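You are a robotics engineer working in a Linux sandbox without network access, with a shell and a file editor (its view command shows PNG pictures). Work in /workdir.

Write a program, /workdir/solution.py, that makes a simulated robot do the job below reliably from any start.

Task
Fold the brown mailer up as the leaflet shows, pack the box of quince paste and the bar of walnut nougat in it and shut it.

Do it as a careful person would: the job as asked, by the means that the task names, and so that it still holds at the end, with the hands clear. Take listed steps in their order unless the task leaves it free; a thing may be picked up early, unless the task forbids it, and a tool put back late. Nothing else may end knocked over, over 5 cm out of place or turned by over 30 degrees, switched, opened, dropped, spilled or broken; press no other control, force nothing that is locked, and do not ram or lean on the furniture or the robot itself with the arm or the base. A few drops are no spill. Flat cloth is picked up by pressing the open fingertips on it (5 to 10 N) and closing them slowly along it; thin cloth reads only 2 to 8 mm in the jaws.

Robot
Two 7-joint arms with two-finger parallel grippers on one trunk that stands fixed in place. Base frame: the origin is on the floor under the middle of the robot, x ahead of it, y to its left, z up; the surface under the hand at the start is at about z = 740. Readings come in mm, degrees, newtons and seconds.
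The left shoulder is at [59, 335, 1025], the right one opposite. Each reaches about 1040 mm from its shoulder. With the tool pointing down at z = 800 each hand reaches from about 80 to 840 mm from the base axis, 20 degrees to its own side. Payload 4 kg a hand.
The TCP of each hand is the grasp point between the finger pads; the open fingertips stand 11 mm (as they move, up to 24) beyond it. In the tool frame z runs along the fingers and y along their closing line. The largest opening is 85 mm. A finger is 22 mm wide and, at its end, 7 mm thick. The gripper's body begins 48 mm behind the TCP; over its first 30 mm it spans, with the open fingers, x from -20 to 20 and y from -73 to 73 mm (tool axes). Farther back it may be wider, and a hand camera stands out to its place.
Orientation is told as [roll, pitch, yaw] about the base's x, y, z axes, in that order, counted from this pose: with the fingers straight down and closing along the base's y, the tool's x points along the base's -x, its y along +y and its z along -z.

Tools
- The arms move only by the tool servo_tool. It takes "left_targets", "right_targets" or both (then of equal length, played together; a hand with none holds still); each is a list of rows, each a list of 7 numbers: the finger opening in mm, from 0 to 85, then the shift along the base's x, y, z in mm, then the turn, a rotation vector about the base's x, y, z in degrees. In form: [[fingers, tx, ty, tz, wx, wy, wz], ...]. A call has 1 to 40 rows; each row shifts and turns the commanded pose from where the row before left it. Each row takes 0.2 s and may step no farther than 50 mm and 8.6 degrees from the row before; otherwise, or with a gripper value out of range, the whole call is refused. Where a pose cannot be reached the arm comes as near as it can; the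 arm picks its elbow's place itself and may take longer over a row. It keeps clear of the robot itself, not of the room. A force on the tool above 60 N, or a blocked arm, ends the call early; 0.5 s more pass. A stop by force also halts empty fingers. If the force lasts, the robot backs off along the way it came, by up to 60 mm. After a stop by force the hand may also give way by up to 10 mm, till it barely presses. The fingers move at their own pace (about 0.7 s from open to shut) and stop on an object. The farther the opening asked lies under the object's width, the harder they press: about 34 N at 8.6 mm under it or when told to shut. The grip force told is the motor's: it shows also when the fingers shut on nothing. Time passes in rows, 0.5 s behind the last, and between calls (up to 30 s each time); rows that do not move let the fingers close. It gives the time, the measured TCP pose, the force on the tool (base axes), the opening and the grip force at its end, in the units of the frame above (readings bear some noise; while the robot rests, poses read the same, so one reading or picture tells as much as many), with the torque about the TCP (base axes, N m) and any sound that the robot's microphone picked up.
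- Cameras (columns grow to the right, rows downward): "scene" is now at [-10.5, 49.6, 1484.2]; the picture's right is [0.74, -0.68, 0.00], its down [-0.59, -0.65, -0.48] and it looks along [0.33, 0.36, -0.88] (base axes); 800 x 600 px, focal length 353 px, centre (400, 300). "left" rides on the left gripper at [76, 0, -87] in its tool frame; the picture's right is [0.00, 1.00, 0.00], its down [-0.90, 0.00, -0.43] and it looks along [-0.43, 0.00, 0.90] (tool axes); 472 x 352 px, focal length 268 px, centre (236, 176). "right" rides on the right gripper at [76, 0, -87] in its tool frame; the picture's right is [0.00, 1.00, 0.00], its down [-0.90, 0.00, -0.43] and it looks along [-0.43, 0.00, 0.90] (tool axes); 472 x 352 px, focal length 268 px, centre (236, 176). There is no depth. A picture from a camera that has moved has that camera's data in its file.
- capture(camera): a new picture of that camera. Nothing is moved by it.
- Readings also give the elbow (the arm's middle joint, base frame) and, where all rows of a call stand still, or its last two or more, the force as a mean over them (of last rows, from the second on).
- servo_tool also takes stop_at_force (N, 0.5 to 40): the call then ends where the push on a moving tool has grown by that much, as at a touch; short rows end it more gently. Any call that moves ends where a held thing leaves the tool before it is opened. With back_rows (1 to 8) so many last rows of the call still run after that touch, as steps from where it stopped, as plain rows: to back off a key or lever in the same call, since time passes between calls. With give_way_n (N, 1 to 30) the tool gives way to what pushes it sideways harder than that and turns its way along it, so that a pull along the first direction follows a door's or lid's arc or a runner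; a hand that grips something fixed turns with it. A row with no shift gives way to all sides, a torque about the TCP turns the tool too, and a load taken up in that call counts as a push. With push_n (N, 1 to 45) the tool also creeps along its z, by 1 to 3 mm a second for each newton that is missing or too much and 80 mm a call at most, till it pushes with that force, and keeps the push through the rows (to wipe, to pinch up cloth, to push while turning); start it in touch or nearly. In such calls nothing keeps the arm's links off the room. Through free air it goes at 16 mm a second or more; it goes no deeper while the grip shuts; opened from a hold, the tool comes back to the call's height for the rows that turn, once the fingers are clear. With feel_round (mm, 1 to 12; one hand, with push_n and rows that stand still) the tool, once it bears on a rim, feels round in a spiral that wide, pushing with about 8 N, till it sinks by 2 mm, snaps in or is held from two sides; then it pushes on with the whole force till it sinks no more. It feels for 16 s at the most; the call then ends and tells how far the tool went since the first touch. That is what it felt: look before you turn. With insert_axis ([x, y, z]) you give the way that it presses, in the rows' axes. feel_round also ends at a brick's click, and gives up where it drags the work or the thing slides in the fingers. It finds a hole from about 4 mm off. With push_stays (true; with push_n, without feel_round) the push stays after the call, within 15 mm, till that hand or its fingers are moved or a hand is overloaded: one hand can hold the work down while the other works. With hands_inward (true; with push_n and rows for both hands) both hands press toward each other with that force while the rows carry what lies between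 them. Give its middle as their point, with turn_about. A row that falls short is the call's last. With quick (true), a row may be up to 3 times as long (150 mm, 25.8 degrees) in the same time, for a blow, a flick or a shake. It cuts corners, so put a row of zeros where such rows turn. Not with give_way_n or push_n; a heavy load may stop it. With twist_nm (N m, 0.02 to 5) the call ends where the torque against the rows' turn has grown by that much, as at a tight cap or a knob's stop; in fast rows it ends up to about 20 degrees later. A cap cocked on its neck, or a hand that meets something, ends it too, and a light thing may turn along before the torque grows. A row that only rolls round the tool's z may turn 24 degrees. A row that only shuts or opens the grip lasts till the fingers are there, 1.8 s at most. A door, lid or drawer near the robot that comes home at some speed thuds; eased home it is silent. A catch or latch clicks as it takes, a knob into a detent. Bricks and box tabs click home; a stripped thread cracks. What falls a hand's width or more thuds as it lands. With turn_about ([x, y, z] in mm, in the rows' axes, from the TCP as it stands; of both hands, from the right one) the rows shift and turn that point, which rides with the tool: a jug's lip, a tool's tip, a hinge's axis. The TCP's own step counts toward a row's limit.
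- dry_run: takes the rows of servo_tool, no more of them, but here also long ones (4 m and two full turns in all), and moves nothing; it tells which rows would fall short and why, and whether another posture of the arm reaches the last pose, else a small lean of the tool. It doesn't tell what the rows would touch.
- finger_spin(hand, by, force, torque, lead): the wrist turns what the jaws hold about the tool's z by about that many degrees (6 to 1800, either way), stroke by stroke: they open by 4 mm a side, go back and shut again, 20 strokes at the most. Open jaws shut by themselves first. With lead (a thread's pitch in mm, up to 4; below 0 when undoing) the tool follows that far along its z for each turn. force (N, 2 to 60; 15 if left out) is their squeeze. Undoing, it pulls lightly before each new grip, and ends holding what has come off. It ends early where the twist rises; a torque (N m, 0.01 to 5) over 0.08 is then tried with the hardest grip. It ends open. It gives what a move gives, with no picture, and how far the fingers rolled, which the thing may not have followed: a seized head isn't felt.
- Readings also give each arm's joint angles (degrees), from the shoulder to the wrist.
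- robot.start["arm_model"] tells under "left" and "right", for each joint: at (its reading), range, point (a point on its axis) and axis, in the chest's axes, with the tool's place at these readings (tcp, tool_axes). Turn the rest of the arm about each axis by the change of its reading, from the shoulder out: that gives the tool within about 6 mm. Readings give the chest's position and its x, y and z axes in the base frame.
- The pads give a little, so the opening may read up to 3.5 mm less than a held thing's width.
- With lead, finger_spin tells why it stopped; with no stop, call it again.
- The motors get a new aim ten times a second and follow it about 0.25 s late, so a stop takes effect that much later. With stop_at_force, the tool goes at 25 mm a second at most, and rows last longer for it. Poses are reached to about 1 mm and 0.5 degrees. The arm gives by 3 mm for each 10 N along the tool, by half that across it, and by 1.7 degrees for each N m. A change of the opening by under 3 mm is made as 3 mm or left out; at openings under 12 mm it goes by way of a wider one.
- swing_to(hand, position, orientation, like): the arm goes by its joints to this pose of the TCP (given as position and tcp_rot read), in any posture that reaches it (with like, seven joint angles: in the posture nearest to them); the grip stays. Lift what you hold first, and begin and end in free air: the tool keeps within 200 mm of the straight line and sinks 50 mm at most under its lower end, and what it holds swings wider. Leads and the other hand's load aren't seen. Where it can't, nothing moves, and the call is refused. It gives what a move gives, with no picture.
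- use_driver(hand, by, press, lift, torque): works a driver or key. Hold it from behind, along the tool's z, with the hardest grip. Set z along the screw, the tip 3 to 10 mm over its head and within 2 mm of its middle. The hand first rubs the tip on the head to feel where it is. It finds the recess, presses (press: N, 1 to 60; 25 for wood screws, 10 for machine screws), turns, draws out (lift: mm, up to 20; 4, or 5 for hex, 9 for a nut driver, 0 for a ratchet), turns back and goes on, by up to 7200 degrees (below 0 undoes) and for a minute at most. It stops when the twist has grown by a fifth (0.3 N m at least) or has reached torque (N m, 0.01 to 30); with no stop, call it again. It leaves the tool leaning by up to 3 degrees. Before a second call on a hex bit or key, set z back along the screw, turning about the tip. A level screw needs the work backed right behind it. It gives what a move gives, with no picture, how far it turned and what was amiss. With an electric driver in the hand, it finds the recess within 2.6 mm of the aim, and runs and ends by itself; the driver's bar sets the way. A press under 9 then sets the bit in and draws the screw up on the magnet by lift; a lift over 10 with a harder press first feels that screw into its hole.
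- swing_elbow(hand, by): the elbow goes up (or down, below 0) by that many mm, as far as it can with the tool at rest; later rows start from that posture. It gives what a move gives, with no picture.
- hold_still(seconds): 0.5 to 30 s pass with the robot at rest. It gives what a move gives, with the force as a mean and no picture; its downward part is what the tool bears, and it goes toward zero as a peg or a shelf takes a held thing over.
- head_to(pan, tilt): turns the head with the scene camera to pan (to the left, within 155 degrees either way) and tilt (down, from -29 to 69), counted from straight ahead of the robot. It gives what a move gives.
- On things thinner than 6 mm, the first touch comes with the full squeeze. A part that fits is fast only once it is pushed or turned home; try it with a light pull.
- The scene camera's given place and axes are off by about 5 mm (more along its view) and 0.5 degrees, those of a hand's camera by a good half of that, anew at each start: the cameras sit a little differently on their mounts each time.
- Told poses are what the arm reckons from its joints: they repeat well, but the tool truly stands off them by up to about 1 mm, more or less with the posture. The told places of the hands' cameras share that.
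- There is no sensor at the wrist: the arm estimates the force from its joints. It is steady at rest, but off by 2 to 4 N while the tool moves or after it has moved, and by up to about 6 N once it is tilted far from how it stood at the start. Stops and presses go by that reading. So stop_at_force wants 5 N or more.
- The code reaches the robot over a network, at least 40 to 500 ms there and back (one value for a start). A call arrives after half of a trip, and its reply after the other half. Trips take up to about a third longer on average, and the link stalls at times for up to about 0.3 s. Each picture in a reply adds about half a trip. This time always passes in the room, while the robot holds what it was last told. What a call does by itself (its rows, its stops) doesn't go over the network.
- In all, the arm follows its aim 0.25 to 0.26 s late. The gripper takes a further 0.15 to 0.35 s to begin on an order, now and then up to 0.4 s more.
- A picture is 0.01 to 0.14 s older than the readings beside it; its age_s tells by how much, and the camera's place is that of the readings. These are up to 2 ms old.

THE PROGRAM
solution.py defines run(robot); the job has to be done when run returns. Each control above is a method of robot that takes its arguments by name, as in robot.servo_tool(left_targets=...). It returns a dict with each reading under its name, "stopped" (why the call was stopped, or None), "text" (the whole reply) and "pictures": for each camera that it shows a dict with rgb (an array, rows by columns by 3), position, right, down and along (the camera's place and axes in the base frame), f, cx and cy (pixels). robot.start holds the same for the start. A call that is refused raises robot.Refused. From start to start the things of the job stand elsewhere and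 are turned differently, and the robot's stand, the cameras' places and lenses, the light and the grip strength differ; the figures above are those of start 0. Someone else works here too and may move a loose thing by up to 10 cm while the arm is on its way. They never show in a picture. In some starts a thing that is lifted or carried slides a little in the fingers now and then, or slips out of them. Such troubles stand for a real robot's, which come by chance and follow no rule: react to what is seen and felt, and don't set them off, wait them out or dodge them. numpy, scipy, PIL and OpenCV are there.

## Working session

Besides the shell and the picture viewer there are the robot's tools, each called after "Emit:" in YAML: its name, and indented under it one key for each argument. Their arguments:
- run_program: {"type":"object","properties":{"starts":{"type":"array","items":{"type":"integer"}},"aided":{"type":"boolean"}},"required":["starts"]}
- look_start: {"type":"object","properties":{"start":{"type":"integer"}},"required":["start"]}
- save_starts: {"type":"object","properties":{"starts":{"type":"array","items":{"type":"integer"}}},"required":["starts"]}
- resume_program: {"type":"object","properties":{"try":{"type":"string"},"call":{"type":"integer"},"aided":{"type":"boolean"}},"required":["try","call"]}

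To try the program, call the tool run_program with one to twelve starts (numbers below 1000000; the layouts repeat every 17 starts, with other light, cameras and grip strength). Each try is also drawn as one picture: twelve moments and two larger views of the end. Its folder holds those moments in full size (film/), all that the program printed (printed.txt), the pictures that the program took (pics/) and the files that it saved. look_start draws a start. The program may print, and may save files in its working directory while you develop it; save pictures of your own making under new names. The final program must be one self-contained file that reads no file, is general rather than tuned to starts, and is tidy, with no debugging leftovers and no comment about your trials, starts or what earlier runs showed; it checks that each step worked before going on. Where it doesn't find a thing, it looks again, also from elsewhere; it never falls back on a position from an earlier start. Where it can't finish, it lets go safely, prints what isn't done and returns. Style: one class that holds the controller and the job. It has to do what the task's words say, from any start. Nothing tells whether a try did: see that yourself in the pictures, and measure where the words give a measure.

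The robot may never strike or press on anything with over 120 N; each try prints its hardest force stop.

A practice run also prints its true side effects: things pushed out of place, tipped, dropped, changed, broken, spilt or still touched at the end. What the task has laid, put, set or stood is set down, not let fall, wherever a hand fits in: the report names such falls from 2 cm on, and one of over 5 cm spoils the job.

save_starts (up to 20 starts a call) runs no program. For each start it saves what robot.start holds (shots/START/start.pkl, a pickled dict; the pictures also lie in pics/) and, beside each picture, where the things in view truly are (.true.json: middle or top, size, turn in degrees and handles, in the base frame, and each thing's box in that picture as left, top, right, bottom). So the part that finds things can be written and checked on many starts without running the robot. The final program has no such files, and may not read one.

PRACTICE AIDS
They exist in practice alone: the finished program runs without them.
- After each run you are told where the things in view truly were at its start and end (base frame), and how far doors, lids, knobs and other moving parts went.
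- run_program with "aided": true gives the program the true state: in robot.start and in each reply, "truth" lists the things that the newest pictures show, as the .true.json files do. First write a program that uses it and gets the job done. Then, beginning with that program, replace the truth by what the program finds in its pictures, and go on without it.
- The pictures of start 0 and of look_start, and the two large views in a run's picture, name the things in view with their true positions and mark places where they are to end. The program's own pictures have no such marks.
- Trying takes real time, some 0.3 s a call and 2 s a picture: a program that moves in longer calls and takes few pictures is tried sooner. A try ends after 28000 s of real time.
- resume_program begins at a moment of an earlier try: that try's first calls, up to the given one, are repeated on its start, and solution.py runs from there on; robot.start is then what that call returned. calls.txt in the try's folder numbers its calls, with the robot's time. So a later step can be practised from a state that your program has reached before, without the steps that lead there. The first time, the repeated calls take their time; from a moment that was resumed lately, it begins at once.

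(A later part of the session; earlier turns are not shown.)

Emit:
run_program:
  starts: [238,241,328,331,348,323]
  aided: true

```text
start 238: the program ran to its end; ended at 1287 s after 445 calls; force stops 0; side effects: none; picture: runs/114_start238/film.png
truly, at the start (base frame, mm): brown mailer middle [446.0, 616.0, 741.0], turned -103.0 degrees; box of quince paste middle [531.0, 228.0, 753.0], turned 169.0 degrees; brown mailer inside top [450.0, 616.0, 743.0], turned -103.0 degrees; bar of walnut nougat middle [407.0, 239.0, 753.0], turned 180.0 degrees; brown mailer right front ear middle [335.0, 524.0, 741.0], turned to -0.0 degrees (shut 90.0, open 0.0); brown mailer right wall top middle [409.0, 459.0, 741.0], turned to 0.0 degrees (shut 90.0, open 0.0); brown mailer right outer wall middle [418.0, 494.0, 741.0], turned to -0.0 degrees (shut 90.0, open 0.0); brown mailer right inner wall middle [401.0, 424.0, 741.0], turned to 0.0 degrees (shut 90.0, open 0.0); brown mailer front wall middle [360.0, 637.0, 741.0], turned to 0.0 degrees (shut 90.0, open 0.0); brown mailer right back ear middle [505.0, 485.0, 741.0], turned to 0.0 degrees (shut 90.0, open 0.0); brown mailer back wall middle [533.0, 596.0, 741.0], turned to -0.0 degrees (shut 90.0, open 0.0); walnut sweets tray middle [463.0, 234.0, 746.0], turned 85.0 degrees; brown mailer right lid wing middle [594.0, 473.0, 741.0], turned to 0.0 degrees (shut 90.0, open 0.0); brown mailer left front ear middle [387.0, 748.0, 741.0], turned to -0.0 degrees (shut 90.0, open 0.0); brown mailer left outer wall middle [475.0, 739.0, 741.0], turned to -0.0 degrees (shut 90.0, open 0.0); brown mailer lid middle [618.0, 576.0, 741.0], turned to -0.0 degrees (shut 90.0, open 0.0)
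truly, at the end (base frame, mm): brown mailer right wall top middle [498.0, 386.0, 807.0], turned to 89.2 degrees (shut 90.0, open 0.0); walnut sweets tray middle [464.0, 234.0, 746.0], turned 85.0 degrees; brown mailer right outer wall middle [498.0, 383.0, 774.0], turned to 89.6 degrees (shut 90.0, open 0.0); brown mailer right lid wing middle [500.0, 396.0, 780.0], turned to 94.1 degrees (shut 90.0, open 0.0); brown mailer lid middle [499.0, 476.0, 804.0], turned to 91.3 degrees (shut 90.0, open 0.0); brown mailer front wall middle [442.0, 476.0, 774.0], turned to 89.4 degrees (shut 90.0, open 0.0); brown mailer tuck flap middle [445.0, 476.0, 773.0], turned to 88.3 degrees (shut 90.0, open 0.0); brown mailer back wall middle [555.0, 476.0, 774.0], turned to 90.9 degrees (shut 90.0, open 0.0); brown mailer left wall top middle [499.0, 566.0, 806.0], turned to 91.3 degrees (shut 90.0, open 0.0); brown mailer left inner wall middle [499.0, 563.0, 774.0], turned to 88.0 degrees (shut 90.0, open 0.0)
truly, parts that move: brown mailer right front ear turns from 90 (shut) to 0 (open) degrees: -0 at the start, -37.1 to 157.5 on the way, 89.5 at the end; brown mailer right wall top turns from 90 (shut) to 0 (open) degrees: 0 at the start, 0 to 92.3 on the way, 89.2 at the end; brown mailer right outer wall turns from 90 (shut) to 0 (open) degrees: -0 at the start, -0 to 98.7 on the way, 89.6 at the end; brown mailer right inner wall turns from 90 (shut) to 0 (open) degrees: 0 at the start, 0 to 126.1 on the way, 90.2 at the end; brown mailer front wall turns from 90 (shut) to 0 (open) degrees: 0 at the start, 0 to 150.1 on the way, 89.4 at the end; brown mailer right back ear turns from 90 (shut) to 0 (open) degrees: 0 at the start, -16.6 to 152.9 on the way, 89.5 at the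 end; brown mailer back wall turns from 90 (shut) to 0 (open) degrees: -0 at the start, -0 to 143.4 on the way, 90.9 at the end; brown mailer right lid wing turns from 90 (shut) to 0 (open) degrees: 0 at the start, -0.6 to 172 on the way, 94.1 at the end
[11] spots | d(-1,-1,0) (250.0,-22.0,403.0,241.0,0.0)
[55] calibrated | d(0.2,0.1,0.0) (-1.2,-2.6,2.9,-0.4,0.1,0.0)
The mailer is folded up, packed and shut.

start 241: the program ran to its end; ended at 1387 s after 479 calls; force stops 0; side effects: none; picture: runs/114_start241/film.png
truly, at the start (base frame, mm): brown mailer middle [519.0, 579.0, 741.0], turned -136.0 degrees; box of quince paste middle [590.0, 233.0, 753.0], turned -72.0 degrees; brown mailer inside top [522.0, 576.0, 743.0], turned -136.0 degrees; bar of walnut nougat middle [641.0, 120.0, 753.0], turned -61.0 degrees; brown mailer right inner wall middle [376.0, 443.0, 741.0], turned to 0.0 degrees (shut 90.0, open 0.0); brown mailer right wall top middle [402.0, 467.0, 741.0], turned to 0.0 degrees (shut 90.0, open 0.0); brown mailer right front ear middle [375.0, 563.0, 741.0], turned to -0.0 degrees (shut 90.0, open 0.0); brown mailer right outer wall middle [428.0, 492.0, 741.0], turned to -0.0 degrees (shut 90.0, open 0.0); walnut sweets tray middle [618.0, 171.0, 746.0], turned -156.0 degrees; brown mailer right back ear middle [496.0, 436.0, 741.0], turned to 0.0 degrees (shut 90.0, open 0.0); brown mailer front wall middle [458.0, 643.0, 741.0], turned to 0.0 degrees (shut 90.0, open 0.0); brown mailer right lid wing middle [564.0, 377.0, 741.0], turned to 0.0 degrees (shut 90.0, open 0.0); brown mailer back wall middle [581.0, 514.0, 741.0], turned to -0.0 degrees (shut 90.0, open 0.0)
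truly, at the end (base frame, mm): walnut sweets tray middle [616.0, 171.0, 746.0], turned -156.0 degrees; brown mailer right wall top middle [501.0, 384.0, 807.0], turned to 88.7 degrees (shut 90.0, open 0.0); brown mailer right outer wall middle [501.0, 381.0, 774.0], turned to 89.6 degrees (shut 90.0, open 0.0); brown mailer right lid wing middle [501.0, 393.0, 782.0], turned to 90.8 degrees (shut 90.0, open 0.0); brown mailer lid middle [500.0, 475.0, 806.0], turned to 89.6 degrees (shut 90.0, open 0.0); brown mailer back wall middle [555.0, 476.0, 774.0], turned to 90.9 degrees (shut 90.0, open 0.0); brown mailer tuck flap middle [445.0, 473.0, 777.0], turned to 90.0 degrees (shut 90.0, open 0.0); brown mailer front wall middle [442.0, 473.0, 774.0], turned to 89.4 degrees (shut 90.0, open 0.0)
truly, parts that move: brown mailer right inner wall turns from 90 (shut) to 0 (open) degrees: 0 at the start, 0 to 124.3 on the way, 90.6 at the end; brown mailer right wall top turns from 90 (shut) to 0 (open) degrees: 0 at the start, 0 to 93.7 on the way, 88.7 at the end; brown mailer right front ear turns from 90 (shut) to 0 (open) degrees: -0 at the start, -35.6 to 157 on the way, 89.5 at the end; brown mailer right outer wall turns from 90 (shut) to 0 (open) degrees: -0 at the start, -0 to 99.1 on the way, 89.6 at the end; brown mailer right back ear turns from 90 (shut) to 0 (open) degrees: 0 at the start, -17.8 to 153.3 on the way, 89.5 at the end; brown mailer front wall turns from 90 (shut) to 0 (open) degrees: 0 at the start, 0 to 149.7 on the way, 89.4 at the end; brown mailer right lid wing turns from 90 (shut) to 0 (open) degrees: 0 at the start, 0 to 172 on the way, 90.8 at the end; brown mailer back wall turns from 90 (shut) to 0 (open) degrees: -0 at the start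, -0 to 143.7 on the way, 90.9 at the end
[12] spots | d(0,1,1) (302.0,-66.0,455.0,245.0,0.0)
[74] calibrated | d(0.3,-1.4,-0.0) (-0.5,-2.2,-3.3,-0.1,0.1,0.0)
[84] slipped | d(2,-2,-0) F6
The mailer is folded up, packed and shut.

start 328: the program ran to its end; ended at 1234 s after 419 calls; force stops 0; side effects: none; picture: runs/114_start328/film.png
truly, at the start (base frame, mm): brown mailer middle [368.0, 281.0, 741.0], turned -101.0 degrees; box of quince paste middle [404.0, -133.0, 753.0], turned -89.0 degrees; brown mailer inside top [372.0, 280.0, 743.0], turned -101.0 degrees; bar of walnut nougat middle [418.0, -256.0, 753.0], turned -78.0 degrees; brown mailer left back ear middle [476.0, 378.0, 741.0], turned to 0.0 degrees (shut 90.0, open 0.0); walnut sweets tray middle [412.0, -200.0, 746.0], turned -173.0 degrees; brown mailer left outer wall middle [392.0, 405.0, 741.0], turned to -0.0 degrees (shut 90.0, open 0.0); brown mailer left lid wing middle [562.0, 352.0, 741.0], turned to 0.0 degrees (shut 90.0, open 0.0); brown mailer left wall top middle [399.0, 440.0, 741.0], turned to 0.0 degrees (shut 90.0, open 0.0); brown mailer back wall middle [456.0, 264.0, 741.0], turned to -0.0 degrees (shut 90.0, open 0.0); brown mailer left inner wall middle [406.0, 475.0, 741.0], turned to 0.0 degrees (shut 90.0, open 0.0); brown mailer lid middle [541.0, 248.0, 741.0], turned to -0.0 degrees (shut 90.0, open 0.0); brown mailer left front ear middle [304.0, 411.0, 741.0], turned to -0.0 degrees (shut 90.0, open 0.0); brown mailer right inner wall middle [331.0, 88.0, 741.0], turned to 0.0 degrees (shut 90.0, open 0.0); brown mailer front wall middle [281.0, 298.0, 741.0], turned to 0.0 degrees (shut 90.0, open 0.0); brown mailer tuck flap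 middle [624.0, 232.0, 741.0], turned to -0.0 degrees (shut 90.0, open 0.0)
truly, at the end (base frame, mm): walnut sweets tray middle [413.0, -200.0, 746.0], turned -174.0 degrees; brown mailer right wall top middle [503.0, 157.0, 807.0], turned to 89.6 degrees (shut 90.0, open 0.0); brown mailer right outer wall middle [503.0, 154.0, 774.0], turned to 89.6 degrees (shut 90.0, open 0.0); brown mailer right lid wing middle [505.0, 167.0, 780.0], turned to 93.9 degrees (shut 90.0, open 0.0)
truly, parts that move: brown mailer left back ear turns from 90 (shut) to 0 (open) degrees: 0 at the start, -17.7 to 170.3 on the way, 89.7 at the end; brown mailer left outer wall turns from 90 (shut) to 0 (open) degrees: -0 at the start, -0 to 90.5 on the way, 89.6 at the end; brown mailer left lid wing turns from 90 (shut) to 0 (open) degrees: 0 at the start, -5 to 172 on the way, 93.5 at the end; brown mailer left wall top turns from 90 (shut) to 0 (open) degrees: 0 at the start, 0 to 94.8 on the way, 90.9 at the end; brown mailer back wall turns from 90 (shut) to 0 (open) degrees: -0 at the start, -0 to 143.6 on the way, 90.9 at the end; brown mailer left inner wall turns from 90 (shut) to 0 (open) degrees: 0 at the start, 0 to 131.8 on the way, 88.5 at the end; brown mailer lid turns from 90 (shut) to 0 (open) degrees: -0 at the start, -53.7 to 91.5 on the way, 91.5 at the end; brown mailer left front ear turns from 90 (shut) to 0 (open) degrees: -0 at the start, -34.1 to 172 on the way, 89.5 at the end
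[12] spots | d(-1,0,0) (202.0,-806.0,345.0,245.0,0.0)
[38] calibrated | d(-0.3,0.6,0.2) (0.3,-2.1,-2.5,-0.3,-0.1,0.1)
The mailer is folded up, packed and shut.

start 331: the program ran to its end; ended at 1248 s after 449 calls; force stops 0; side effects: none; picture: runs/114_start331/film.png
truly, at the start (base frame, mm): brown mailer middle [438.0, 686.0, 741.0], turned -93.0 degrees; box of quince paste middle [569.0, 423.0, 753.0], turned -93.0 degrees; brown mailer inside top [442.0, 686.0, 743.0], turned -93.0 degrees; bar of walnut nougat middle [576.0, 299.0, 753.0], turned -82.0 degrees; brown mailer right wall top middle [431.0, 524.0, 741.0], turned to 0.0 degrees (shut 90.0, open 0.0); brown mailer right inner wall middle [429.0, 489.0, 741.0], turned to 0.0 degrees (shut 90.0, open 0.0); brown mailer right back ear middle [520.0, 567.0, 741.0], turned to 0.0 degrees (shut 90.0, open 0.0); brown mailer right outer wall middle [432.0, 560.0, 741.0], turned to -0.0 degrees (shut 90.0, open 0.0); brown mailer right lid wing middle [610.0, 571.0, 741.0], turned to 0.0 degrees (shut 90.0, open 0.0); brown mailer right front ear middle [345.0, 575.0, 741.0], turned to -0.0 degrees (shut 90.0, open 0.0); walnut sweets tray middle [573.0, 355.0, 746.0], turned -177.0 degrees; brown mailer back wall middle [528.0, 682.0, 741.0], turned to -0.0 degrees (shut 90.0, open 0.0); brown mailer lid middle [615.0, 677.0, 741.0], turned to -0.0 degrees (shut 90.0, open 0.0); brown mailer front wall middle [350.0, 690.0, 741.0], turned to 0.0 degrees (shut 90.0, open 0.0); brown mailer tuck flap middle [698.0, 673.0, 741.0], turned to -0.0 degrees (shut 90.0, open 0.0); brown mailer left back ear middle [532.0, 796.0, 741.0], turned to 0.0 degrees (shut 90.0, open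 0.0)
truly, at the end (base frame, mm): walnut sweets tray middle [572.0, 357.0, 746.0], turned -177.0 degrees; brown mailer right wall top middle [483.0, 557.0, 807.0], turned to 87.6 degrees (shut 90.0, open 0.0); brown mailer right outer wall middle [483.0, 554.0, 774.0], turned to 89.6 degrees (shut 90.0, open 0.0); brown mailer right lid wing middle [483.0, 565.0, 782.0], turned to 89.2 degrees (shut 90.0, open 0.0); brown mailer lid middle [478.0, 647.0, 806.0], turned to 89.8 degrees (shut 90.0, open 0.0); mailer leaflet middle [867.0, 532.0, 873.0], turned -94.0 degrees; brown mailer back wall middle [533.0, 650.0, 774.0], turned to 90.8 degrees (shut 90.0, open 0.0); brown mailer front wall middle [421.0, 644.0, 774.0], turned to 89.4 degrees (shut 90.0, open 0.0)
truly, parts that move: brown mailer right wall top turns from 90 (shut) to 0 (open) degrees: 0 at the start, -0.1 to 93.8 on the way, 87.6 at the end; brown mailer right inner wall turns from 90 (shut) to 0 (open) degrees: 0 at the start, 0 to 127.2 on the way, 91.7 at the end; brown mailer right back ear turns from 90 (shut) to 0 (open) degrees: 0 at the start, -16.2 to 149.4 on the way, 89.5 at the end; brown mailer right outer wall turns from 90 (shut) to 0 (open) degrees: -0 at the start, -0 to 98.3 on the way, 89.6 at the end; brown mailer right lid wing turns from 90 (shut) to 0 (open) degrees: 0 at the start, -1.4 to 172 on the way, 89.2 at the end; brown mailer right front ear turns from 90 (shut) to 0 (open) degrees: -0 at the start, -38.6 to 157 on the way, 89.5 at the end; brown mailer back wall turns from 90 (shut) to 0 (open) degrees: -0 at the start, -0 to 143.1 on the way, 90.8 at the end; brown mailer lid turns from 90 (shut) to 0 (open) degrees: -0 at the start, -52.9 to 91.5 on the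 way, 89.8 at the end
[11] spots | d(3,-2,-0) (250.0,-18.0,403.0,245.0,0.0)
[56] calibrated | d(-0.8,-0.7,0.1) (3.8,-3.2,-0.5,-0.4,0.0,-0.2)
The mailer is folded up, packed and shut.

start 348: the program ran to its end; ended at 1291 s after 451 calls; force stops 0; side effects: none; picture: runs/114_start348/film.png
truly, at the start (base frame, mm): brown mailer middle [438.0, 686.0, 741.0], turned -93.0 degrees; box of quince paste middle [569.0, 423.0, 753.0], turned -93.0 degrees; brown mailer inside top [442.0, 686.0, 743.0], turned -93.0 degrees; bar of walnut nougat middle [576.0, 299.0, 753.0], turned -82.0 degrees; brown mailer right back ear middle [520.0, 567.0, 741.0], turned to 0.0 degrees (shut 90.0, open 0.0); brown mailer right outer wall middle [432.0, 560.0, 741.0], turned to -0.0 degrees (shut 90.0, open 0.0); brown mailer right wall top middle [431.0, 524.0, 741.0], turned to 0.0 degrees (shut 90.0, open 0.0); brown mailer right lid wing middle [610.0, 571.0, 741.0], turned to 0.0 degrees (shut 90.0, open 0.0); brown mailer right inner wall middle [429.0, 489.0, 741.0], turned to 0.0 degrees (shut 90.0, open 0.0); brown mailer back wall middle [528.0, 682.0, 741.0], turned to -0.0 degrees (shut 90.0, open 0.0); brown mailer lid middle [615.0, 677.0, 741.0], turned to -0.0 degrees (shut 90.0, open 0.0); brown mailer right front ear middle [345.0, 575.0, 741.0], turned to -0.0 degrees (shut 90.0, open 0.0); walnut sweets tray middle [573.0, 355.0, 746.0], turned -177.0 degrees; brown mailer front wall middle [350.0, 690.0, 741.0], turned to 0.0 degrees (shut 90.0, open 0.0); brown mailer tuck flap middle [698.0, 673.0, 741.0], turned to -0.0 degrees (shut 90.0, open 0.0); brown mailer left back ear middle [532.0, 796.0, 741.0], turned to 0.0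 degrees (shut 90.0, open 0.0)
truly, at the end (base frame, mm): walnut sweets tray middle [567.0, 354.0, 746.0], turned -177.0 degrees; brown mailer right wall top middle [499.0, 552.0, 807.0], turned to 86.3 degrees (shut 90.0, open 0.0); brown mailer right outer wall middle [499.0, 549.0, 774.0], turned to 89.6 degrees (shut 90.0, open 0.0); brown mailer right lid wing middle [499.0, 560.0, 782.0], turned to 89.2 degrees (shut 90.0, open 0.0); brown mailer lid middle [498.0, 642.0, 807.0], turned to 89.2 degrees (shut 90.0, open 0.0); brown mailer back wall middle [554.0, 643.0, 774.0], turned to 90.8 degrees (shut 90.0, open 0.0); mailer leaflet middle [867.0, 532.0, 873.0], turned -94.0 degrees; brown mailer front wall middle [441.0, 642.0, 774.0], turned to 89.4 degrees (shut 90.0, open 0.0); brown mailer left wall top middle [496.0, 733.0, 806.0], turned to 91.6 degrees (shut 90.0, open 0.0)
truly, parts that move: brown mailer right back ear turns from 90 (shut) to 0 (open) degrees: 0 at the start, -17.7 to 152.2 on the way, 89.5 at the end; brown mailer right outer wall turns from 90 (shut) to 0 (open) degrees: -0 at the start, -0 to 98.7 on the way, 89.6 at the end; brown mailer right wall top turns from 90 (shut) to 0 (open) degrees: 0 at the start, 0 to 93.1 on the way, 86.3 at the end; brown mailer right lid wing turns from 90 (shut) to 0 (open) degrees: 0 at the start, -1.6 to 172 on the way, 89.2 at the end; brown mailer right inner wall turns from 90 (shut) to 0 (open) degrees: 0 at the start, 0 to 124.9 on the way, 93.1 at the end; brown mailer back wall turns from 90 (shut) to 0 (open) degrees: -0 at the start, -0 to 143.6 on the way, 90.8 at the end; brown mailer lid turns from 90 (shut) to 0 (open) degrees: -0 at the start, -53.4 to 91.5 on the way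, 89.2 at the end; brown mailer right front ear turns from 90 (shut) to 0 (open) degrees: -0 at the start, -43 to 161 on the way, 89.5 at the end
[11] spots | d(-1,5,-0) (250.0,-26.0,403.0,245.0,0.0)
[56] calibrated | d(0.3,-0.5,-0.1) (-1.4,-6.8,-2.3,-0.2,0.1,0.2)
[66] slipped | d(3,-2,-0) 
The mailer is folded up, packed and shut.

start 323: the program ran to its end; ended at 1308 s after 457 calls; force stops 0; side effects: none; picture: runs/114_start323/film.png
truly, at the start (base frame, mm): brown mailer middle [446.0, 616.0, 741.0], turned -103.0 degrees; box of quince paste middle [531.0, 228.0, 753.0], turned 169.0 degrees; brown mailer inside top [450.0, 616.0, 743.0], turned -103.0 degrees; bar of walnut nougat middle [407.0, 239.0, 753.0], turned 180.0 degrees; brown mailer right outer wall middle [418.0, 494.0, 741.0], turned to -0.0 degrees (shut 90.0, open 0.0); brown mailer right wall top middle [409.0, 459.0, 741.0], turned to 0.0 degrees (shut 90.0, open 0.0); brown mailer right inner wall middle [401.0, 424.0, 741.0], turned to 0.0 degrees (shut 90.0, open 0.0); brown mailer right front ear middle [335.0, 524.0, 741.0], turned to -0.0 degrees (shut 90.0, open 0.0); brown mailer right back ear middle [505.0, 485.0, 741.0], turned to 0.0 degrees (shut 90.0, open 0.0); brown mailer front wall middle [360.0, 637.0, 741.0], turned to 0.0 degrees (shut 90.0, open 0.0); brown mailer back wall middle [533.0, 596.0, 741.0], turned to -0.0 degrees (shut 90.0, open 0.0); brown mailer right lid wing middle [594.0, 473.0, 741.0], turned to 0.0 degrees (shut 90.0, open 0.0); brown mailer lid middle [618.0, 576.0, 741.0], turned to -0.0 degrees (shut 90.0, open 0.0); brown mailer left outer wall middle [475.0, 739.0, 741.0], turned to -0.0 degrees (shut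 90.0, open 0.0); brown mailer left front ear middle [387.0, 748.0, 741.0], turned to -0.0 degrees (shut 90.0, open 0.0); brown mailer left back ear middle [558.0, 708.0, 741.0], turned to 0.0 degrees (shut 90.0, open 0.0)
truly, at the end (base frame, mm): brown mailer right wall top middle [496.0, 394.0, 807.0], turned to 88.6 degrees (shut 90.0, open 0.0); walnut sweets tray middle [461.0, 238.0, 746.0], turned 85.0 degrees; brown mailer right outer wall middle [497.0, 391.0, 774.0], turned to 89.6 degrees (shut 90.0, open 0.0); brown mailer right lid wing middle [497.0, 403.0, 781.0], turned to 90.8 degrees (shut 90.0, open 0.0); brown mailer lid middle [495.0, 484.0, 805.0], turned to 90.3 degrees (shut 90.0, open 0.0); brown mailer tuck flap middle [441.0, 483.0, 775.0], turned to 89.3 degrees (shut 90.0, open 0.0); brown mailer front wall middle [437.0, 483.0, 774.0], turned to 89.4 degrees (shut 90.0, open 0.0); brown mailer back wall middle [550.0, 486.0, 774.0], turned to 90.9 degrees (shut 90.0, open 0.0); brown mailer left wall top middle [492.0, 575.0, 806.0], turned to 91.4 degrees (shut 90.0, open 0.0); brown mailer left inner wall middle [492.0, 571.0, 774.0], turned to 88.0 degrees (shut 90.0, open 0.0)
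truly, parts that move: brown mailer right outer wall turns from 90 (shut) to 0 (open) degrees: -0 at the start, -0 to 98.3 on the way, 89.6 at the end; brown mailer right wall top turns from 90 (shut) to 0 (open) degrees: 0 at the start, 0 to 94.2 on the way, 88.6 at the end; brown mailer right inner wall turns from 90 (shut) to 0 (open) degrees: 0 at the start, 0 to 122.4 on the way, 90.8 at the end; brown mailer right front ear turns from 90 (shut) to 0 (open) degrees: -0 at the start, -36.8 to 159 on the way, 89.5 at the end; brown mailer right back ear turns from 90 (shut) to 0 (open) degrees: 0 at the start, -18.8 to 150.5 on the way, 89.5 at the end; brown mailer front wall turns from 90 (shut) to 0 (open) degrees: 0 at the start, 0 to 150.1 on the way, 89.4 at the end; brown mailer back wall turns from 90 (shut) to 0 (open) degrees: -0 at the start, -0 to 143.9 on the way, 90.9 at the end; brown mailer right lid wing turns from 90 (shut) to 0 (open) degrees: 0 at the start, -0.5 to 172 on the way, 90.8 at the end
[11] spots | d(3,3,0) (250.0,-22.0,403.0,241.0,0.0)
[56] calibrated | d(-0.1,0.2,0.0) (2.3,-1.7,-1.5,0.0,0.1,-0.1)
The mailer is folded up, packed and shut.
```

```bash
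cd /workdir && ls && cat mkfinal && cat mk && wc -l src/*.py
```

```text
__pycache__
cases.pkl
ends.py
ex
film.py
firsts.py
fits.pkl
geo.py
last
last.sh
lib.py
maps.py
mk
mkcases.py
mkfinal
mont.py
mv.sh
off.py
pics
runs
shots
show.py
solution.py
src
src_103
src_113
src_v1
start0
steps.py
sub.py
util.py
v1.py
v2.py
v3.py
w1.py
w10.py
w11.py
w12.py
w13.py
w14.py
w15.py
w16.py
w17.py
w18.py
w19.py
w2.py
w20.py
w21.py
w22.py
w23.py
w3.py
w30.py
w31.py
w32.py
w33.py
w4.py
w5.py
w6.py
w7.py
w8.py
w9.py
x1.py
x2.py
x3.py
x4.py
x5.py
x6.py
y1.py
y2.py
y3.py
y4.py
y5.py
y6.py
#!/bin/bash
cd /workdir; python - <<'P'
import re,glob
s=''.join(open(f).read() for f in sorted(glob.glob('src/p[0-9].py')))
s=s.replace("    def note(self, *a): pass\n\n","")
s=re.sub(r"^ *self\.note\(.*\n","",s,flags=re.M).replace("robot.start.get('arm_model')","robot.start['arm_model']")
open('solution.py','w').write(s.rstrip()+'\n')
P
python -m py_compile solution.py; wc -l solution.py; awk 'length>100{print FNR": long"}' solution.py
#!/bin/bash
# mk JOB [RUN CALL]
cd /workdir; cat src/p[0-9].py src/dbg.py ex/$1.py > solution.py
if [ -n "$2" ]; then python - <<P >> solution.py
import pickle,glob,zlib,base64
print('STATE=',base64.b64encode(zlib.compress(pickle.dumps(pickle.load(open(glob.glob('runs/$2*/state.pkl')[0],'rb'))[$3]))))
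P
fi
python -m py_compile solution.py
   63 src/dbg.py
  274 src/p0.py
  209 src/p1.py
  320 src/p2.py
  150 src/p3.py
  330 src/p4.py
  258 src/p5.py
   43 src/p6.py
 1647 total
```

```bash
cd /workdir && cat src/p0.py src/p1.py
```

```text
"""Folds the mailer, packs the quince paste and the nougat in it, and shuts it.

Lengths are in mm, angles in degrees, forces in N. The mailer's frame has its origin on the
table under the middle of the mailer's floor, with X toward the lid and Y to the left.
A "place" is (x, y, heading) of a thing on the table, in the base frame.
"""
from contextlib import suppress
from itertools import product

import cv2
import numpy as np
from scipy.optimize import least_squares
from scipy.spatial import ConvexHull
from scipy.spatial.transform import Rotation

LEFT, RIGHT = 'left', 'right'
SIGN = {LEFT: 1, RIGHT: -1}
OTHER = {LEFT: RIGHT, RIGHT: LEFT}
TABLE = 740.0
DOWN = np.diag([-1.0, 1.0, -1.0])
ARM_REACH = 716  # from shoulder to wrist, with a little to spare
WRIST_TO_TCP = 310
ARM_STIFFNESS = 2.5  # N per mm at the most, pressing down
YAW_ALONG = {LEFT: -360, RIGHT: 0}  # jaws close along Y, camera toward the robot
YAW_ACROSS = {LEFT: -270, RIGHT: -90}  # jaws close along X, camera toward the other hand
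ELBOW = {LEFT: 45, RIGHT: 15}  # how far it is swivelled outward
ELBOW_OUT = {LEFT: (-35, 55, -45, 90, 40, 55, 0), RIGHT: (35, 45, -30, 80, 25, 60, 0)}

# Entries of a hand's pose vector, see pose().
YAW, GAP, GRIP = 3, 6, 9

TRAY, QUINCE, NOUGAT = 'tray', 'box of quince paste', 'bar of walnut nougat'
SIZE = {TRAY: (240, 140, 12), QUINCE: (75, 50, 19), NOUGAT: (100, 32, 18)}
TRAY_FLOOR = 4
# How a sweet is taken: its size between the jaws, their opening, the hand's yaw against the
# sweet's length, and how far the sweet's middle lies from the jaws.
GRASP = {QUINCE: (75, 85, -270, 0), NOUGAT: (32, 52, -180, -18)}
# Where it is set down in the box, with the yaw and the lean that keep the hand off the walls.
BERTH = {QUINCE: ((27, 8), -360, (-8, 0)), NOUGAT: ((-22, -22), -270, (15, 0))}
CARD = 3
LID_HINGE = np.array([57.6, 66.4])  # X and height, once the walls are up
LID_LENGTH = 109.7
OPEN_LID = {'lid': (-45, 10)}  # the angles between which it may come to rest
WORK_AREA = (450, 170)  # on the table, within easy reach of both hands
FARTHEST_BLANK = 410  # beyond this x the left arm is too stretched to lift the lid's edge
FARTHEST_TRAY = 792
CLEAR = 270  # fingertips this high pass over the standing lid
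CARD_TINT = 0.06  # how much yellower than the table the card looks, see tint()
CLEAR_MATCH = 0.22  # of the mailer's lines with those in a picture, see line_maps()

PLAN_STEP = 4  # a grid over the table, for searching and for finding room
PLAN = np.dstack(np.meshgrid(np.arange(40, 1240, PLAN_STEP), np.arange(-800, 1280, PLAN_STEP)))


def vec(*values):
    return np.array(values, float)


def unit(angle):
    return vec(np.cos(np.radians(angle)), np.sin(np.radians(angle)))


def bearing(direction):
    return np.degrees(np.arctan2(direction[1], direction[0]))


def wrap(angle, period=360):
    return (angle + period / 2) % period - period / 2


def turn(*rotation_vector):
    return Rotation.from_rotvec(rotation_vector, degrees=True).as_matrix()


def chain(lengths, bends):
    """End of a row of hinged panels, seen along the hinges."""
    return sum(length * unit(angle) for length, angle in zip(lengths, np.cumsum(bends)))


def on_table(place, points):
    """Base-frame coordinates of points given in the frame of a place."""
    return np.asarray(points, float) @ turn(0, 0, place[2]).T + (place[0], place[1], TABLE)


def pose(point, yaw, lean=(0, 0), gap=0, offset=(0, 0), grip=None):
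    """A hand's pose as a vector that can be interpolated.

    point lies level with the fingertips, offset (tool x, y) from their middle. lean is the
    way and the angle by which the wrist leans. gap is the opening that the fingers will
    have, grip the opening that is asked for.
    """
    return vec(*point, yaw, *lean, gap, *offset, gap if grip is None else grip)


RIGHT_PARK = pose((330, -480, TABLE + 310), -70)
LEFT_PARK = pose((450, 600, TABLE + 340), -90)


def raised(q, height):
    return q + np.eye(len(q))[2] * height


def jaws(q, gap, grip=None):
    q = q.copy()
    q[GAP], q[GRIP] = gap, gap if grip is None else grip
    return q


def tip_in_tool(q):
    """The pose's point in the tool frame: the fingertips advance as they close."""
    return vec(q[7], q[8], np.sqrt(57 ** 2 - (q[GAP] / 2 - 5.5) ** 2) - 32.6)


def tool_frame(q):
    axes = turn(-q[5], q[4], 0) @ turn(0, 0, q[YAW]) @ DOWN
    return q[:3] - axes @ tip_in_tool(q), axes


def lean_and_yaw(rotation):
    """Splits a rotation of the upright hand into a yaw and a following lean."""
    wrist = rotation[:, 2]
    lean = unit(bearing(wrist)) * np.degrees(np.arccos(np.clip(wrist[2], -1, 1)))
    return lean, bearing((turn(lean[1], -lean[0], 0) @ rotation)[:, 0])


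def rectangle(x0, x1, y0, y1):
    return [(x0, y0), (x1, y0), (x1, y1), (x0, y1)]


def prism(outline, bottom, top):
    return np.array([(x, y, z) for x, y in outline for z in (bottom, top)], float)


def block(name, place, floor=0):
    length, width, height = SIZE[name]
    outline = rectangle(-length / 2, length / 2, -width / 2, width / 2)
    return on_table(place, prism(outline, floor, floor + height))


def on_lid(lid, along, tuck=0, down=0, out=0):
    """(X, height) of a point along the lid, down the tuck flap and out from their face."""
    return LID_HINGE + chain((along, down, out), (90 + lid, tuck, -90))


def flat_blank():
    """The flaps of the blank: name -> (parent, way out, outline that starts and ends on it)."""
    def whole(half, mirror):
        return np.vstack([half, np.multiply(half[::-1], mirror)])

    tuck = [(231.3, 77.5), (272, 77.5), (284, 72), (290, 59)]
    ear = np.array([(119, 90), (119, 108), (113, 128), (102, 143), (60.5, 143), (60.5, 90)])
    wing = np.array([(125, 82), (129, 99), (140, 113), (171, 138.5), (205, 138.5), (223, 82)])
    outer, top, inner = (whole(half, (-1, 1)) for half in (
        [(57.5, 93.2), (57.5, 158.3)], [(54, 158.3), (54, 165.2)], [(54, 165.2), (51, 229)]))
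    flaps = {
        'front wall': ('floor', 180, whole([(-56.5, 90), (-121.5, 90)], (1, -1))),
        'back wall': ('floor', 0, whole([(56.6, 90), (121.6, 90)], (1, -1))),
        'lid': ('back wall', 0, whole([(121.6, 82), (231.3, 82)], (1, -1))),
        'tuck flap': ('lid', 0, whole(tuck, (1, -1))),
    }
    for side, sign in SIGN.items():
        for name, parent, outline in (
                ('front ear', 'front wall', ear * (-1, 1)), ('back ear', 'back wall', ear),
                ('lid wing', 'lid', wing), ('outer wall', 'floor', outer),
                ('wall top', f'{side} outer wall', top), ('inner wall', f'{side} wall top', inner)):
            flaps[f'{side} {name}'] = parent, sign * 90, outline * (1, sign)
    return flaps


FLAPS = flat_blank()
PANELS = [np.array(rectangle(-56.5, 56.6, -93.2, 93.2))] + [flap[2] for flap in FLAPS.values()]
BOX_INSIDE = prism(rectangle(-55, 55, -85, 85), CARD, 45)
# Hinges that can only be measured together with one farther out.
NEXT_HINGE = {'back wall': 'lid', 'lid': 'tuck flap',
              **{f'{side} outer wall': f'{side} inner wall' for side in SIGN}}


def blank_lines():
    """The blank's edges, creases and slots in short pieces, and the panel that each is on."""
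    lines = [(0, PANELS[0][-1], PANELS[0][0])]
    lines += [(0, vec(18, 87) * way, vec(42, 87) * way) for way in product((1, -1), repeat=2)]
    lines += [(i, a, b) for i, outline in enumerate(PANELS) for a, b in zip(outline, outline[1:])]
    pieces = []
    for panel, a, b in lines:
        points = np.linspace((*a, 0, 1), (*b, 0, 1), int(np.linalg.norm(b - a) / 10) + 2)
        if 150 < abs(a[1]) == abs(b[1]) < 170:  # a wall's top shows its outer corners
            points += vec(0, np.sign(a[1]), -1, 0) * CARD / 2
        pieces += [(piece, panel) for piece in zip(points, points[1:])]
    return map(np.array, zip(*pieces))


LINES, LINE_PANELS = blank_lines()


def panel_frames(states):
    """The 4 x 4 pose of each panel's middle plane, for rows of a place and all the bends."""
    def about(pivot, axis, angles):
        motion = np.tile(np.eye(4), (len(angles), 1, 1))
        motion[:, :3, :3] = turn(*np.outer(angles, axis))
        motion[:, :3, 3] = pivot - motion[:, :3, :3] @ pivot
        return motion

    frames = {'floor': about(np.zeros(3), (0, 0, 1), states[:, 2])}
    frames['floor'][:, :3, 3] = states[:, :3] * (1, 1, 0) + (0, 0, TABLE + CARD / 2)
    for (name, (parent, way, outline)), bend in zip(FLAPS.items(), states.T[3:]):
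        frames[name] = frames[parent] @ about(vec(*outline[0], 0), (*unit(way - 90), 0), bend)
    return np.array(list(frames.values()))


def mailer_panels(place, bends):
    """Corner points of every panel, with the hinges bent as given."""
    frames = panel_frames(vec((*place, *bends.values())))[:, 0, :3]
    return [prism(outline, -CARD / 2, CARD / 2) @ frame[:, :3].T + frame[:, 3]
            for outline, frame in zip(PANELS, frames)]


def in_sight(points, frames, eye):
    """Which of the points (a set for each state of the mailer) no panel hides from the eye."""
    hidden = False
    for outline, into_panel in zip(PANELS, np.linalg.inv(frames).swapaxes(2, 3)):
        start = points @ into_panel
        ray = vec((*eye, 1)) @ into_panel - start
        share = -start[..., 2] / (ray[..., 2] + 1e-9)
        sides = ConvexHull(outline).equations.T
        outside = ((start + share[..., None] * ray)[..., :2] @ sides[:2] + sides[2]).max(2)
        hidden |= (share > 0.004) & (share < 1) & (outside < 0)
    return ~hidden


def smooth(image, sigma):
    return cv2.GaussianBlur(image.astype(np.float32), (0, 0), sigma)


def grown(mask, pixels):
    """A mask widened by so many pixels, or narrowed where that is below 0."""
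    disc = cv2.getStructuringElement(cv2.MORPH_ELLIPSE, (2 * abs(pixels) + 1,) * 2)
    return (cv2.dilate if pixels > 0 else cv2.erode)(mask.astype(np.uint8), disc) > 0


def line_maps(rgb):
    """How clearly a line or an edge runs through each pixel, for slopes 15 degrees apart."""
    r, g, b = rgb.astype(np.float32).transpose(2, 0, 1) + 12
    light, hue = (r + g + b) / smooth(r + g + b, 3), 5 * np.log(g / r) + 2 * np.log(r / b)
    grid, energy = np.indices((25, 25)).T - 12, []
    for slope in range(0, 180, 15):
        across, along = grid @ unit(slope + 90) / 1.4, grid @ unit(slope) / 4
        bell = np.exp(-(across ** 2 + along ** 2) / 2)
        step, ridge = across * bell / bell.sum(), (across ** 2 - 1) * bell / bell.sum()
        energy.append(sum(cv2.filter2D(image, -1, kernel - kernel.mean()) ** 2
                          for image, kernel in ((light, step), (light, ridge), (hue, step))))
    return np.sqrt(energy / (smooth(np.mean(energy, 0), 4) + 0.012 ** 2)) / 2 - 0.55


def framed(mask, frame):
    """Those patches of a mask that the other mask borders for a good part."""
    count, patches = cv2.connectedComponents(mask.astype(np.uint8))
    beside = cv2.dilate(patches.astype(np.float32), np.ones((7, 7))).astype(int)[~mask]
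    return mask & (np.bincount(beside, frame[~mask] - 0.25, count) > 0)[patches]


def painted(size, point_sets):
    """The union of the convex hulls of sets of (column, row) points, with soft edges."""
    canvas = np.zeros((2 * size[0], 2 * size[1]), np.uint8)
    for points in point_sets:
        hull = cv2.convexHull(np.round(np.clip(2 * points + 0.5, -9e3, 9e3) * 16).astype(np.int32))
        cv2.fillConvexPoly(canvas, hull, 255, shift=4)
    return cv2.resize(canvas, size[::-1], interpolation=cv2.INTER_AREA).astype(np.float32) / 255


def plan_mask(bodies):
    """What the bodies cover on the plan of the table."""
    return painted(PLAN.shape[:2], [(body[:, :2] - PLAN[0, 0]) / PLAN_STEP for body in bodies])


class MailerJob:
    """The controller of both arms, their cameras, and the job."""

    def __init__(self, robot):
        self.robot = robot
        self.reading = robot.start
        self.arm_model = robot.start.get('arm_model')
        self.clicked = False
        self.carrying = False
        self.aim = {hand: pose((0, 0, 0), 0, gap=85) for hand in SIGN}
        for hand in SIGN:
            self.sync(hand)
        self.camera_error = np.zeros(6)
        self.place = np.zeros(3)
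        self.bends = dict.fromkeys(FLAPS, 0.0)
        self.things = {}
        self.tray_home = None
        self.front_edge, self.right_edge = PLAN[0, 0]

    # ------------------------------------------------------------------ arms

    def call(self, control, **arguments):
        reply = getattr(self.robot, control)(**arguments)
        self.reading = {**self.reading, **reply}
        self.clicked |= any(line.startswith('heard') and 'click' in line
                            for line in reply['text'].splitlines())
        return reply

    def gap(self, hand):
        return self.reading[hand + '_finger_gap']

    def force(self, hand):
        return vec(*self.reading[hand + '_force'])

    def measured(self, hand):
        """Where the hand is, in the terms of the pose that it was last sent to."""
        q = self.aim[hand].copy()
        rotation = Rotation.from_euler('xyz', self.reading[hand + '_tcp_rot'],
                                       degrees=True).as_matrix()
        q[4:6], yaw = lean_and_yaw(rotation)
        q[YAW] += wrap(yaw - q[YAW])
        q[:3] = self.reading[hand + '_position'] + rotation @ DOWN @ tip_in_tool(q)
        return q

    def sync(self, hand):
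        self.aim[hand] = self.measured(hand)

    def rows(self, hand, poses, mm, degrees, jaw):
        """Servo rows through the poses. With jaw, the opening changes along the way."""
        rows, start = [], self.aim[hand]
        for end in poses:
            frames = [tool_frame(q) for q in np.linspace(start, end, 5)]
            count = abs(end[GRIP] - start[GRIP]) / jaw if jaw else 1
            for (p0, axes0), (p1, axes1) in zip(frames, frames[1:]):
                angle = np.degrees(Rotation.from_matrix(axes1 @ axes0.T).magnitude())
                count = max(count, 1, 4 * np.linalg.norm(p1 - p0) / mm, 4 * angle / degrees)
            steps = np.linspace(start, end, int(np.ceil(count - 1e-6)) + 1)
            for q0, q1 in zip(steps, steps[1:]):
                (p0, axes0), (p1, axes1) = tool_frame(q0), tool_frame(q1)
                spin = Rotation.from_matrix(axes1 @ axes0.T).as_rotvec(degrees=True)
                opening = np.clip((q1 if jaw else end)[GRIP], 0, 85)
                rows.append(vec(opening, *(p1 - p0), *spin).tolist())
            start = end
        return rows

    def move(self, hand, *poses, mm=42, degrees=8, jaw=0, **options):
        """Moves a hand through the poses. With stop_at_force, tells whether it was free to."""
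        rows = self.rows(hand, poses, mm, degrees, jaw)
        for first in range(0, len(rows), 40):
            reply = self.call('servo_tool', **{hand + '_targets': rows[first:first + 40]},
                              **options)
            if reply['stopped']:
                break
        self.aim[hand] = poses[-1].copy()
        if reply['stopped'] or 'out of reach' in reply['text'] or 'push_n' in options:
            self.sync(hand)
        if not reply['stopped']:
            if np.linalg.norm(self.aim[hand][:3] - poses[-1][:3]) > 25:
                raise RuntimeError(f'the {hand} hand did not end at {poses[-1][:3].round()}')
            return True
        self.sync(OTHER[hand])
        if 'left the tool' in reply['stopped'] and not self.carrying:
            nearest = np.argmin([np.linalg.norm(q[:3] - self.aim[hand][:3]) for q in poses])
            return self.move(hand, *poses[nearest:], mm=mm, degrees=degrees, jaw=jaw, **options)
        if 'stop_at_force' not in options:
            raise RuntimeError(reply['stopped'])
        return False

    def set_jaws(self, hand, gap, grip=None):
        q = jaws(self.aim[hand], gap, grip)
        self.move(hand, q, q, q)

    def press(self, hand, force):
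        """Presses along the tool, and keeps the push until this hand moves again."""
        self.move(hand, *[self.aim[hand]] * 5, push_n=force, push_stays=True)

    def rise(self, hand, height):
        """Straight up, to at least this height over the table or as far as the arm reaches."""
        self.sync(hand)
        q = self.aim[hand]
        self.move(hand, raised(q, max(0, min(TABLE + height - q[2], self.headroom(hand, q)))))
        self.sync(hand)

    def shoulder(self, hand):
        return self.arm_points(hand, self.reading[hand + '_joint angles'])[0][1]

    def headroom(self, hand, q):
        """How much higher than this pose the arm reaches; below 0 if it does not reach it."""
        position, axes = tool_frame(q)
        wrist = position - WRIST_TO_TCP * axes[:, 2] - self.shoulder(hand)
        spare = ARM_REACH ** 2 - wrist[:2] @ wrist[:2]
        return np.sqrt(spare) - wrist[2] if spare > 0 else -1

    def travel(self, hand, q, clear=CLEAR, elbow=None):
        """Goes to a pose: first up, then across at a height that clears things, then down.

        For a wide turn, or to set the elbow, the arm goes across by its joints.
        """
        self.sync(hand)
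        now = self.aim[hand]
        top = max(now[2], q[2], TABLE + clear)
        up, over = (raised(end, np.clip(self.headroom(hand, end), 0, top - end[2]))
                    for end in (now, q))
        if elbow is None and abs(q[YAW] - now[YAW]) < 60:
            self.move(hand, up, over, q)
            return
        if up[2] > now[2] + 10:
            self.move(hand, up)
        self.swing(hand, over, ELBOW[hand] if elbow is None else elbow)
        self.move(hand, over, q)

    def park_right(self):
        """Takes the right hand out to its own side."""
        if self.aim[RIGHT][1] > RIGHT_PARK[1] + 10:
            self.rise(RIGHT, 130)
            self.move(RIGHT, self.aim[RIGHT] - np.eye(10)[1] * 150)
            self.travel(RIGHT, RIGHT_PARK, 0)

    def let_go(self, hand, gap):
        """Eases off a push, opens the jaws if they hold something, and lifts the hand."""
        self.sync(hand)
        for _ in range(3):
            if self.force(hand)[2] > 6:
                self.move(hand, raised(self.aim[hand], self.force(hand)[2] / ARM_STIFFNESS))
        if 1 < self.gap(hand) < gap:
            self.set_jaws(hand, gap)
        self.rise(hand, 150)

    def withdraw(self):
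        """Takes both hands off the work, whatever they were doing."""
        if self.carrying:
            self.set_down()
        for hand in SIGN:
            self.let_go(hand, 60)
        self.rise(LEFT, CLEAR)
        self.park_right()

    def arm_points(self, hand, joints):
        """Points on the joints' axes and the TCP, and the tool's axes, in the base frame."""
        model = self.arm_model[hand]
        rotation, shift, points = np.eye(3), np.zeros(3), []
        for angle, at, point, axis in zip(joints, model['at'], model['point'], model['axis']):
            points.append(rotation @ point + shift)
            step = turn(*vec(*axis) * (angle - at))
            rotation, shift = rotation @ step, shift + rotation @ (point - step @ point)
        points.append(rotation @ model['tcp'] + shift)
        chest = np.transpose(self.reading['chest axes'])
        return (points @ chest.T + self.reading['chest position'],
                chest @ rotation @ np.transpose(model['tool_axes']))

    def posture(self, hand, q, elbow):
        """Joint angles for a pose, with the elbow swivelled outward by the given angle."""
        position, axes = tool_frame(q)

        def miss(joints):
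            points, tool = self.arm_points(hand, joints)
            reach, upper_arm = points[5] - points[1], points[3] - points[1]
            out = np.cross((0, 0, 1), reach)
            top = np.cross(reach, out) / np.linalg.norm(reach)
            swivel = SIGN[hand] * bearing((upper_arm @ top, upper_arm @ out))
            twist = Rotation.from_matrix(tool @ axes.T).as_rotvec(degrees=True)
            return np.r_[points[7] - position, 5 * twist, (swivel - elbow) / 2]

        seeds = [vec(*ELBOW_OUT[hand][:6], roll) for roll in range(-180, 180, 45)]
        seed = min(seeds, key=lambda joints: abs(miss(joints)[3:6]).sum())
        bounds = (-170, 0, -170, 2, -170, 0, -360), (170, 126, 170, 145, 170, 117, 360)
        return wrap(least_squares(miss, seed, bounds=bounds).x)

    def swing(self, hand, q, elbow):
        """Goes to a pose in free air by the joints, if the robot finds a way for that."""
        position, axes = tool_frame(q)
        orientation = Rotation.from_matrix(axes @ DOWN).as_euler('xyz', degrees=True)
        with suppress(self.robot.Refused):
            self.call('swing_to', hand=hand, position=position.tolist(),
                      orientation=orientation.tolist(), like=self.posture(hand, q, elbow).tolist())
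            self.aim[hand] = jaws(q, self.aim[hand][GAP])
            self.sync(hand)

    def at(self, point, yaw, lean=(0, 0), gap=0, offset=(0, 0), grip=None, place=None):
        """A pose given in the mailer's frame, or in that of another place."""
        place = self.place if place is None else place
        lean = turn(0, 0, place[2])[:2, :2] @ lean
        return pose(on_table(place, point), yaw + place[2], lean, gap, offset, grip)

    def tilted(self, point, yaw, tilt, side, gap=0, offset=(0, 0), grip=None):
        """Like at(), with the wrist leant by side toward +Y and then by tilt toward -X."""
        lean, twist = lean_and_yaw(turn(0, -tilt, 0) @ turn(-side, 0, 0))
        return self.at(point, yaw + twist, lean, gap, offset, grip)
```

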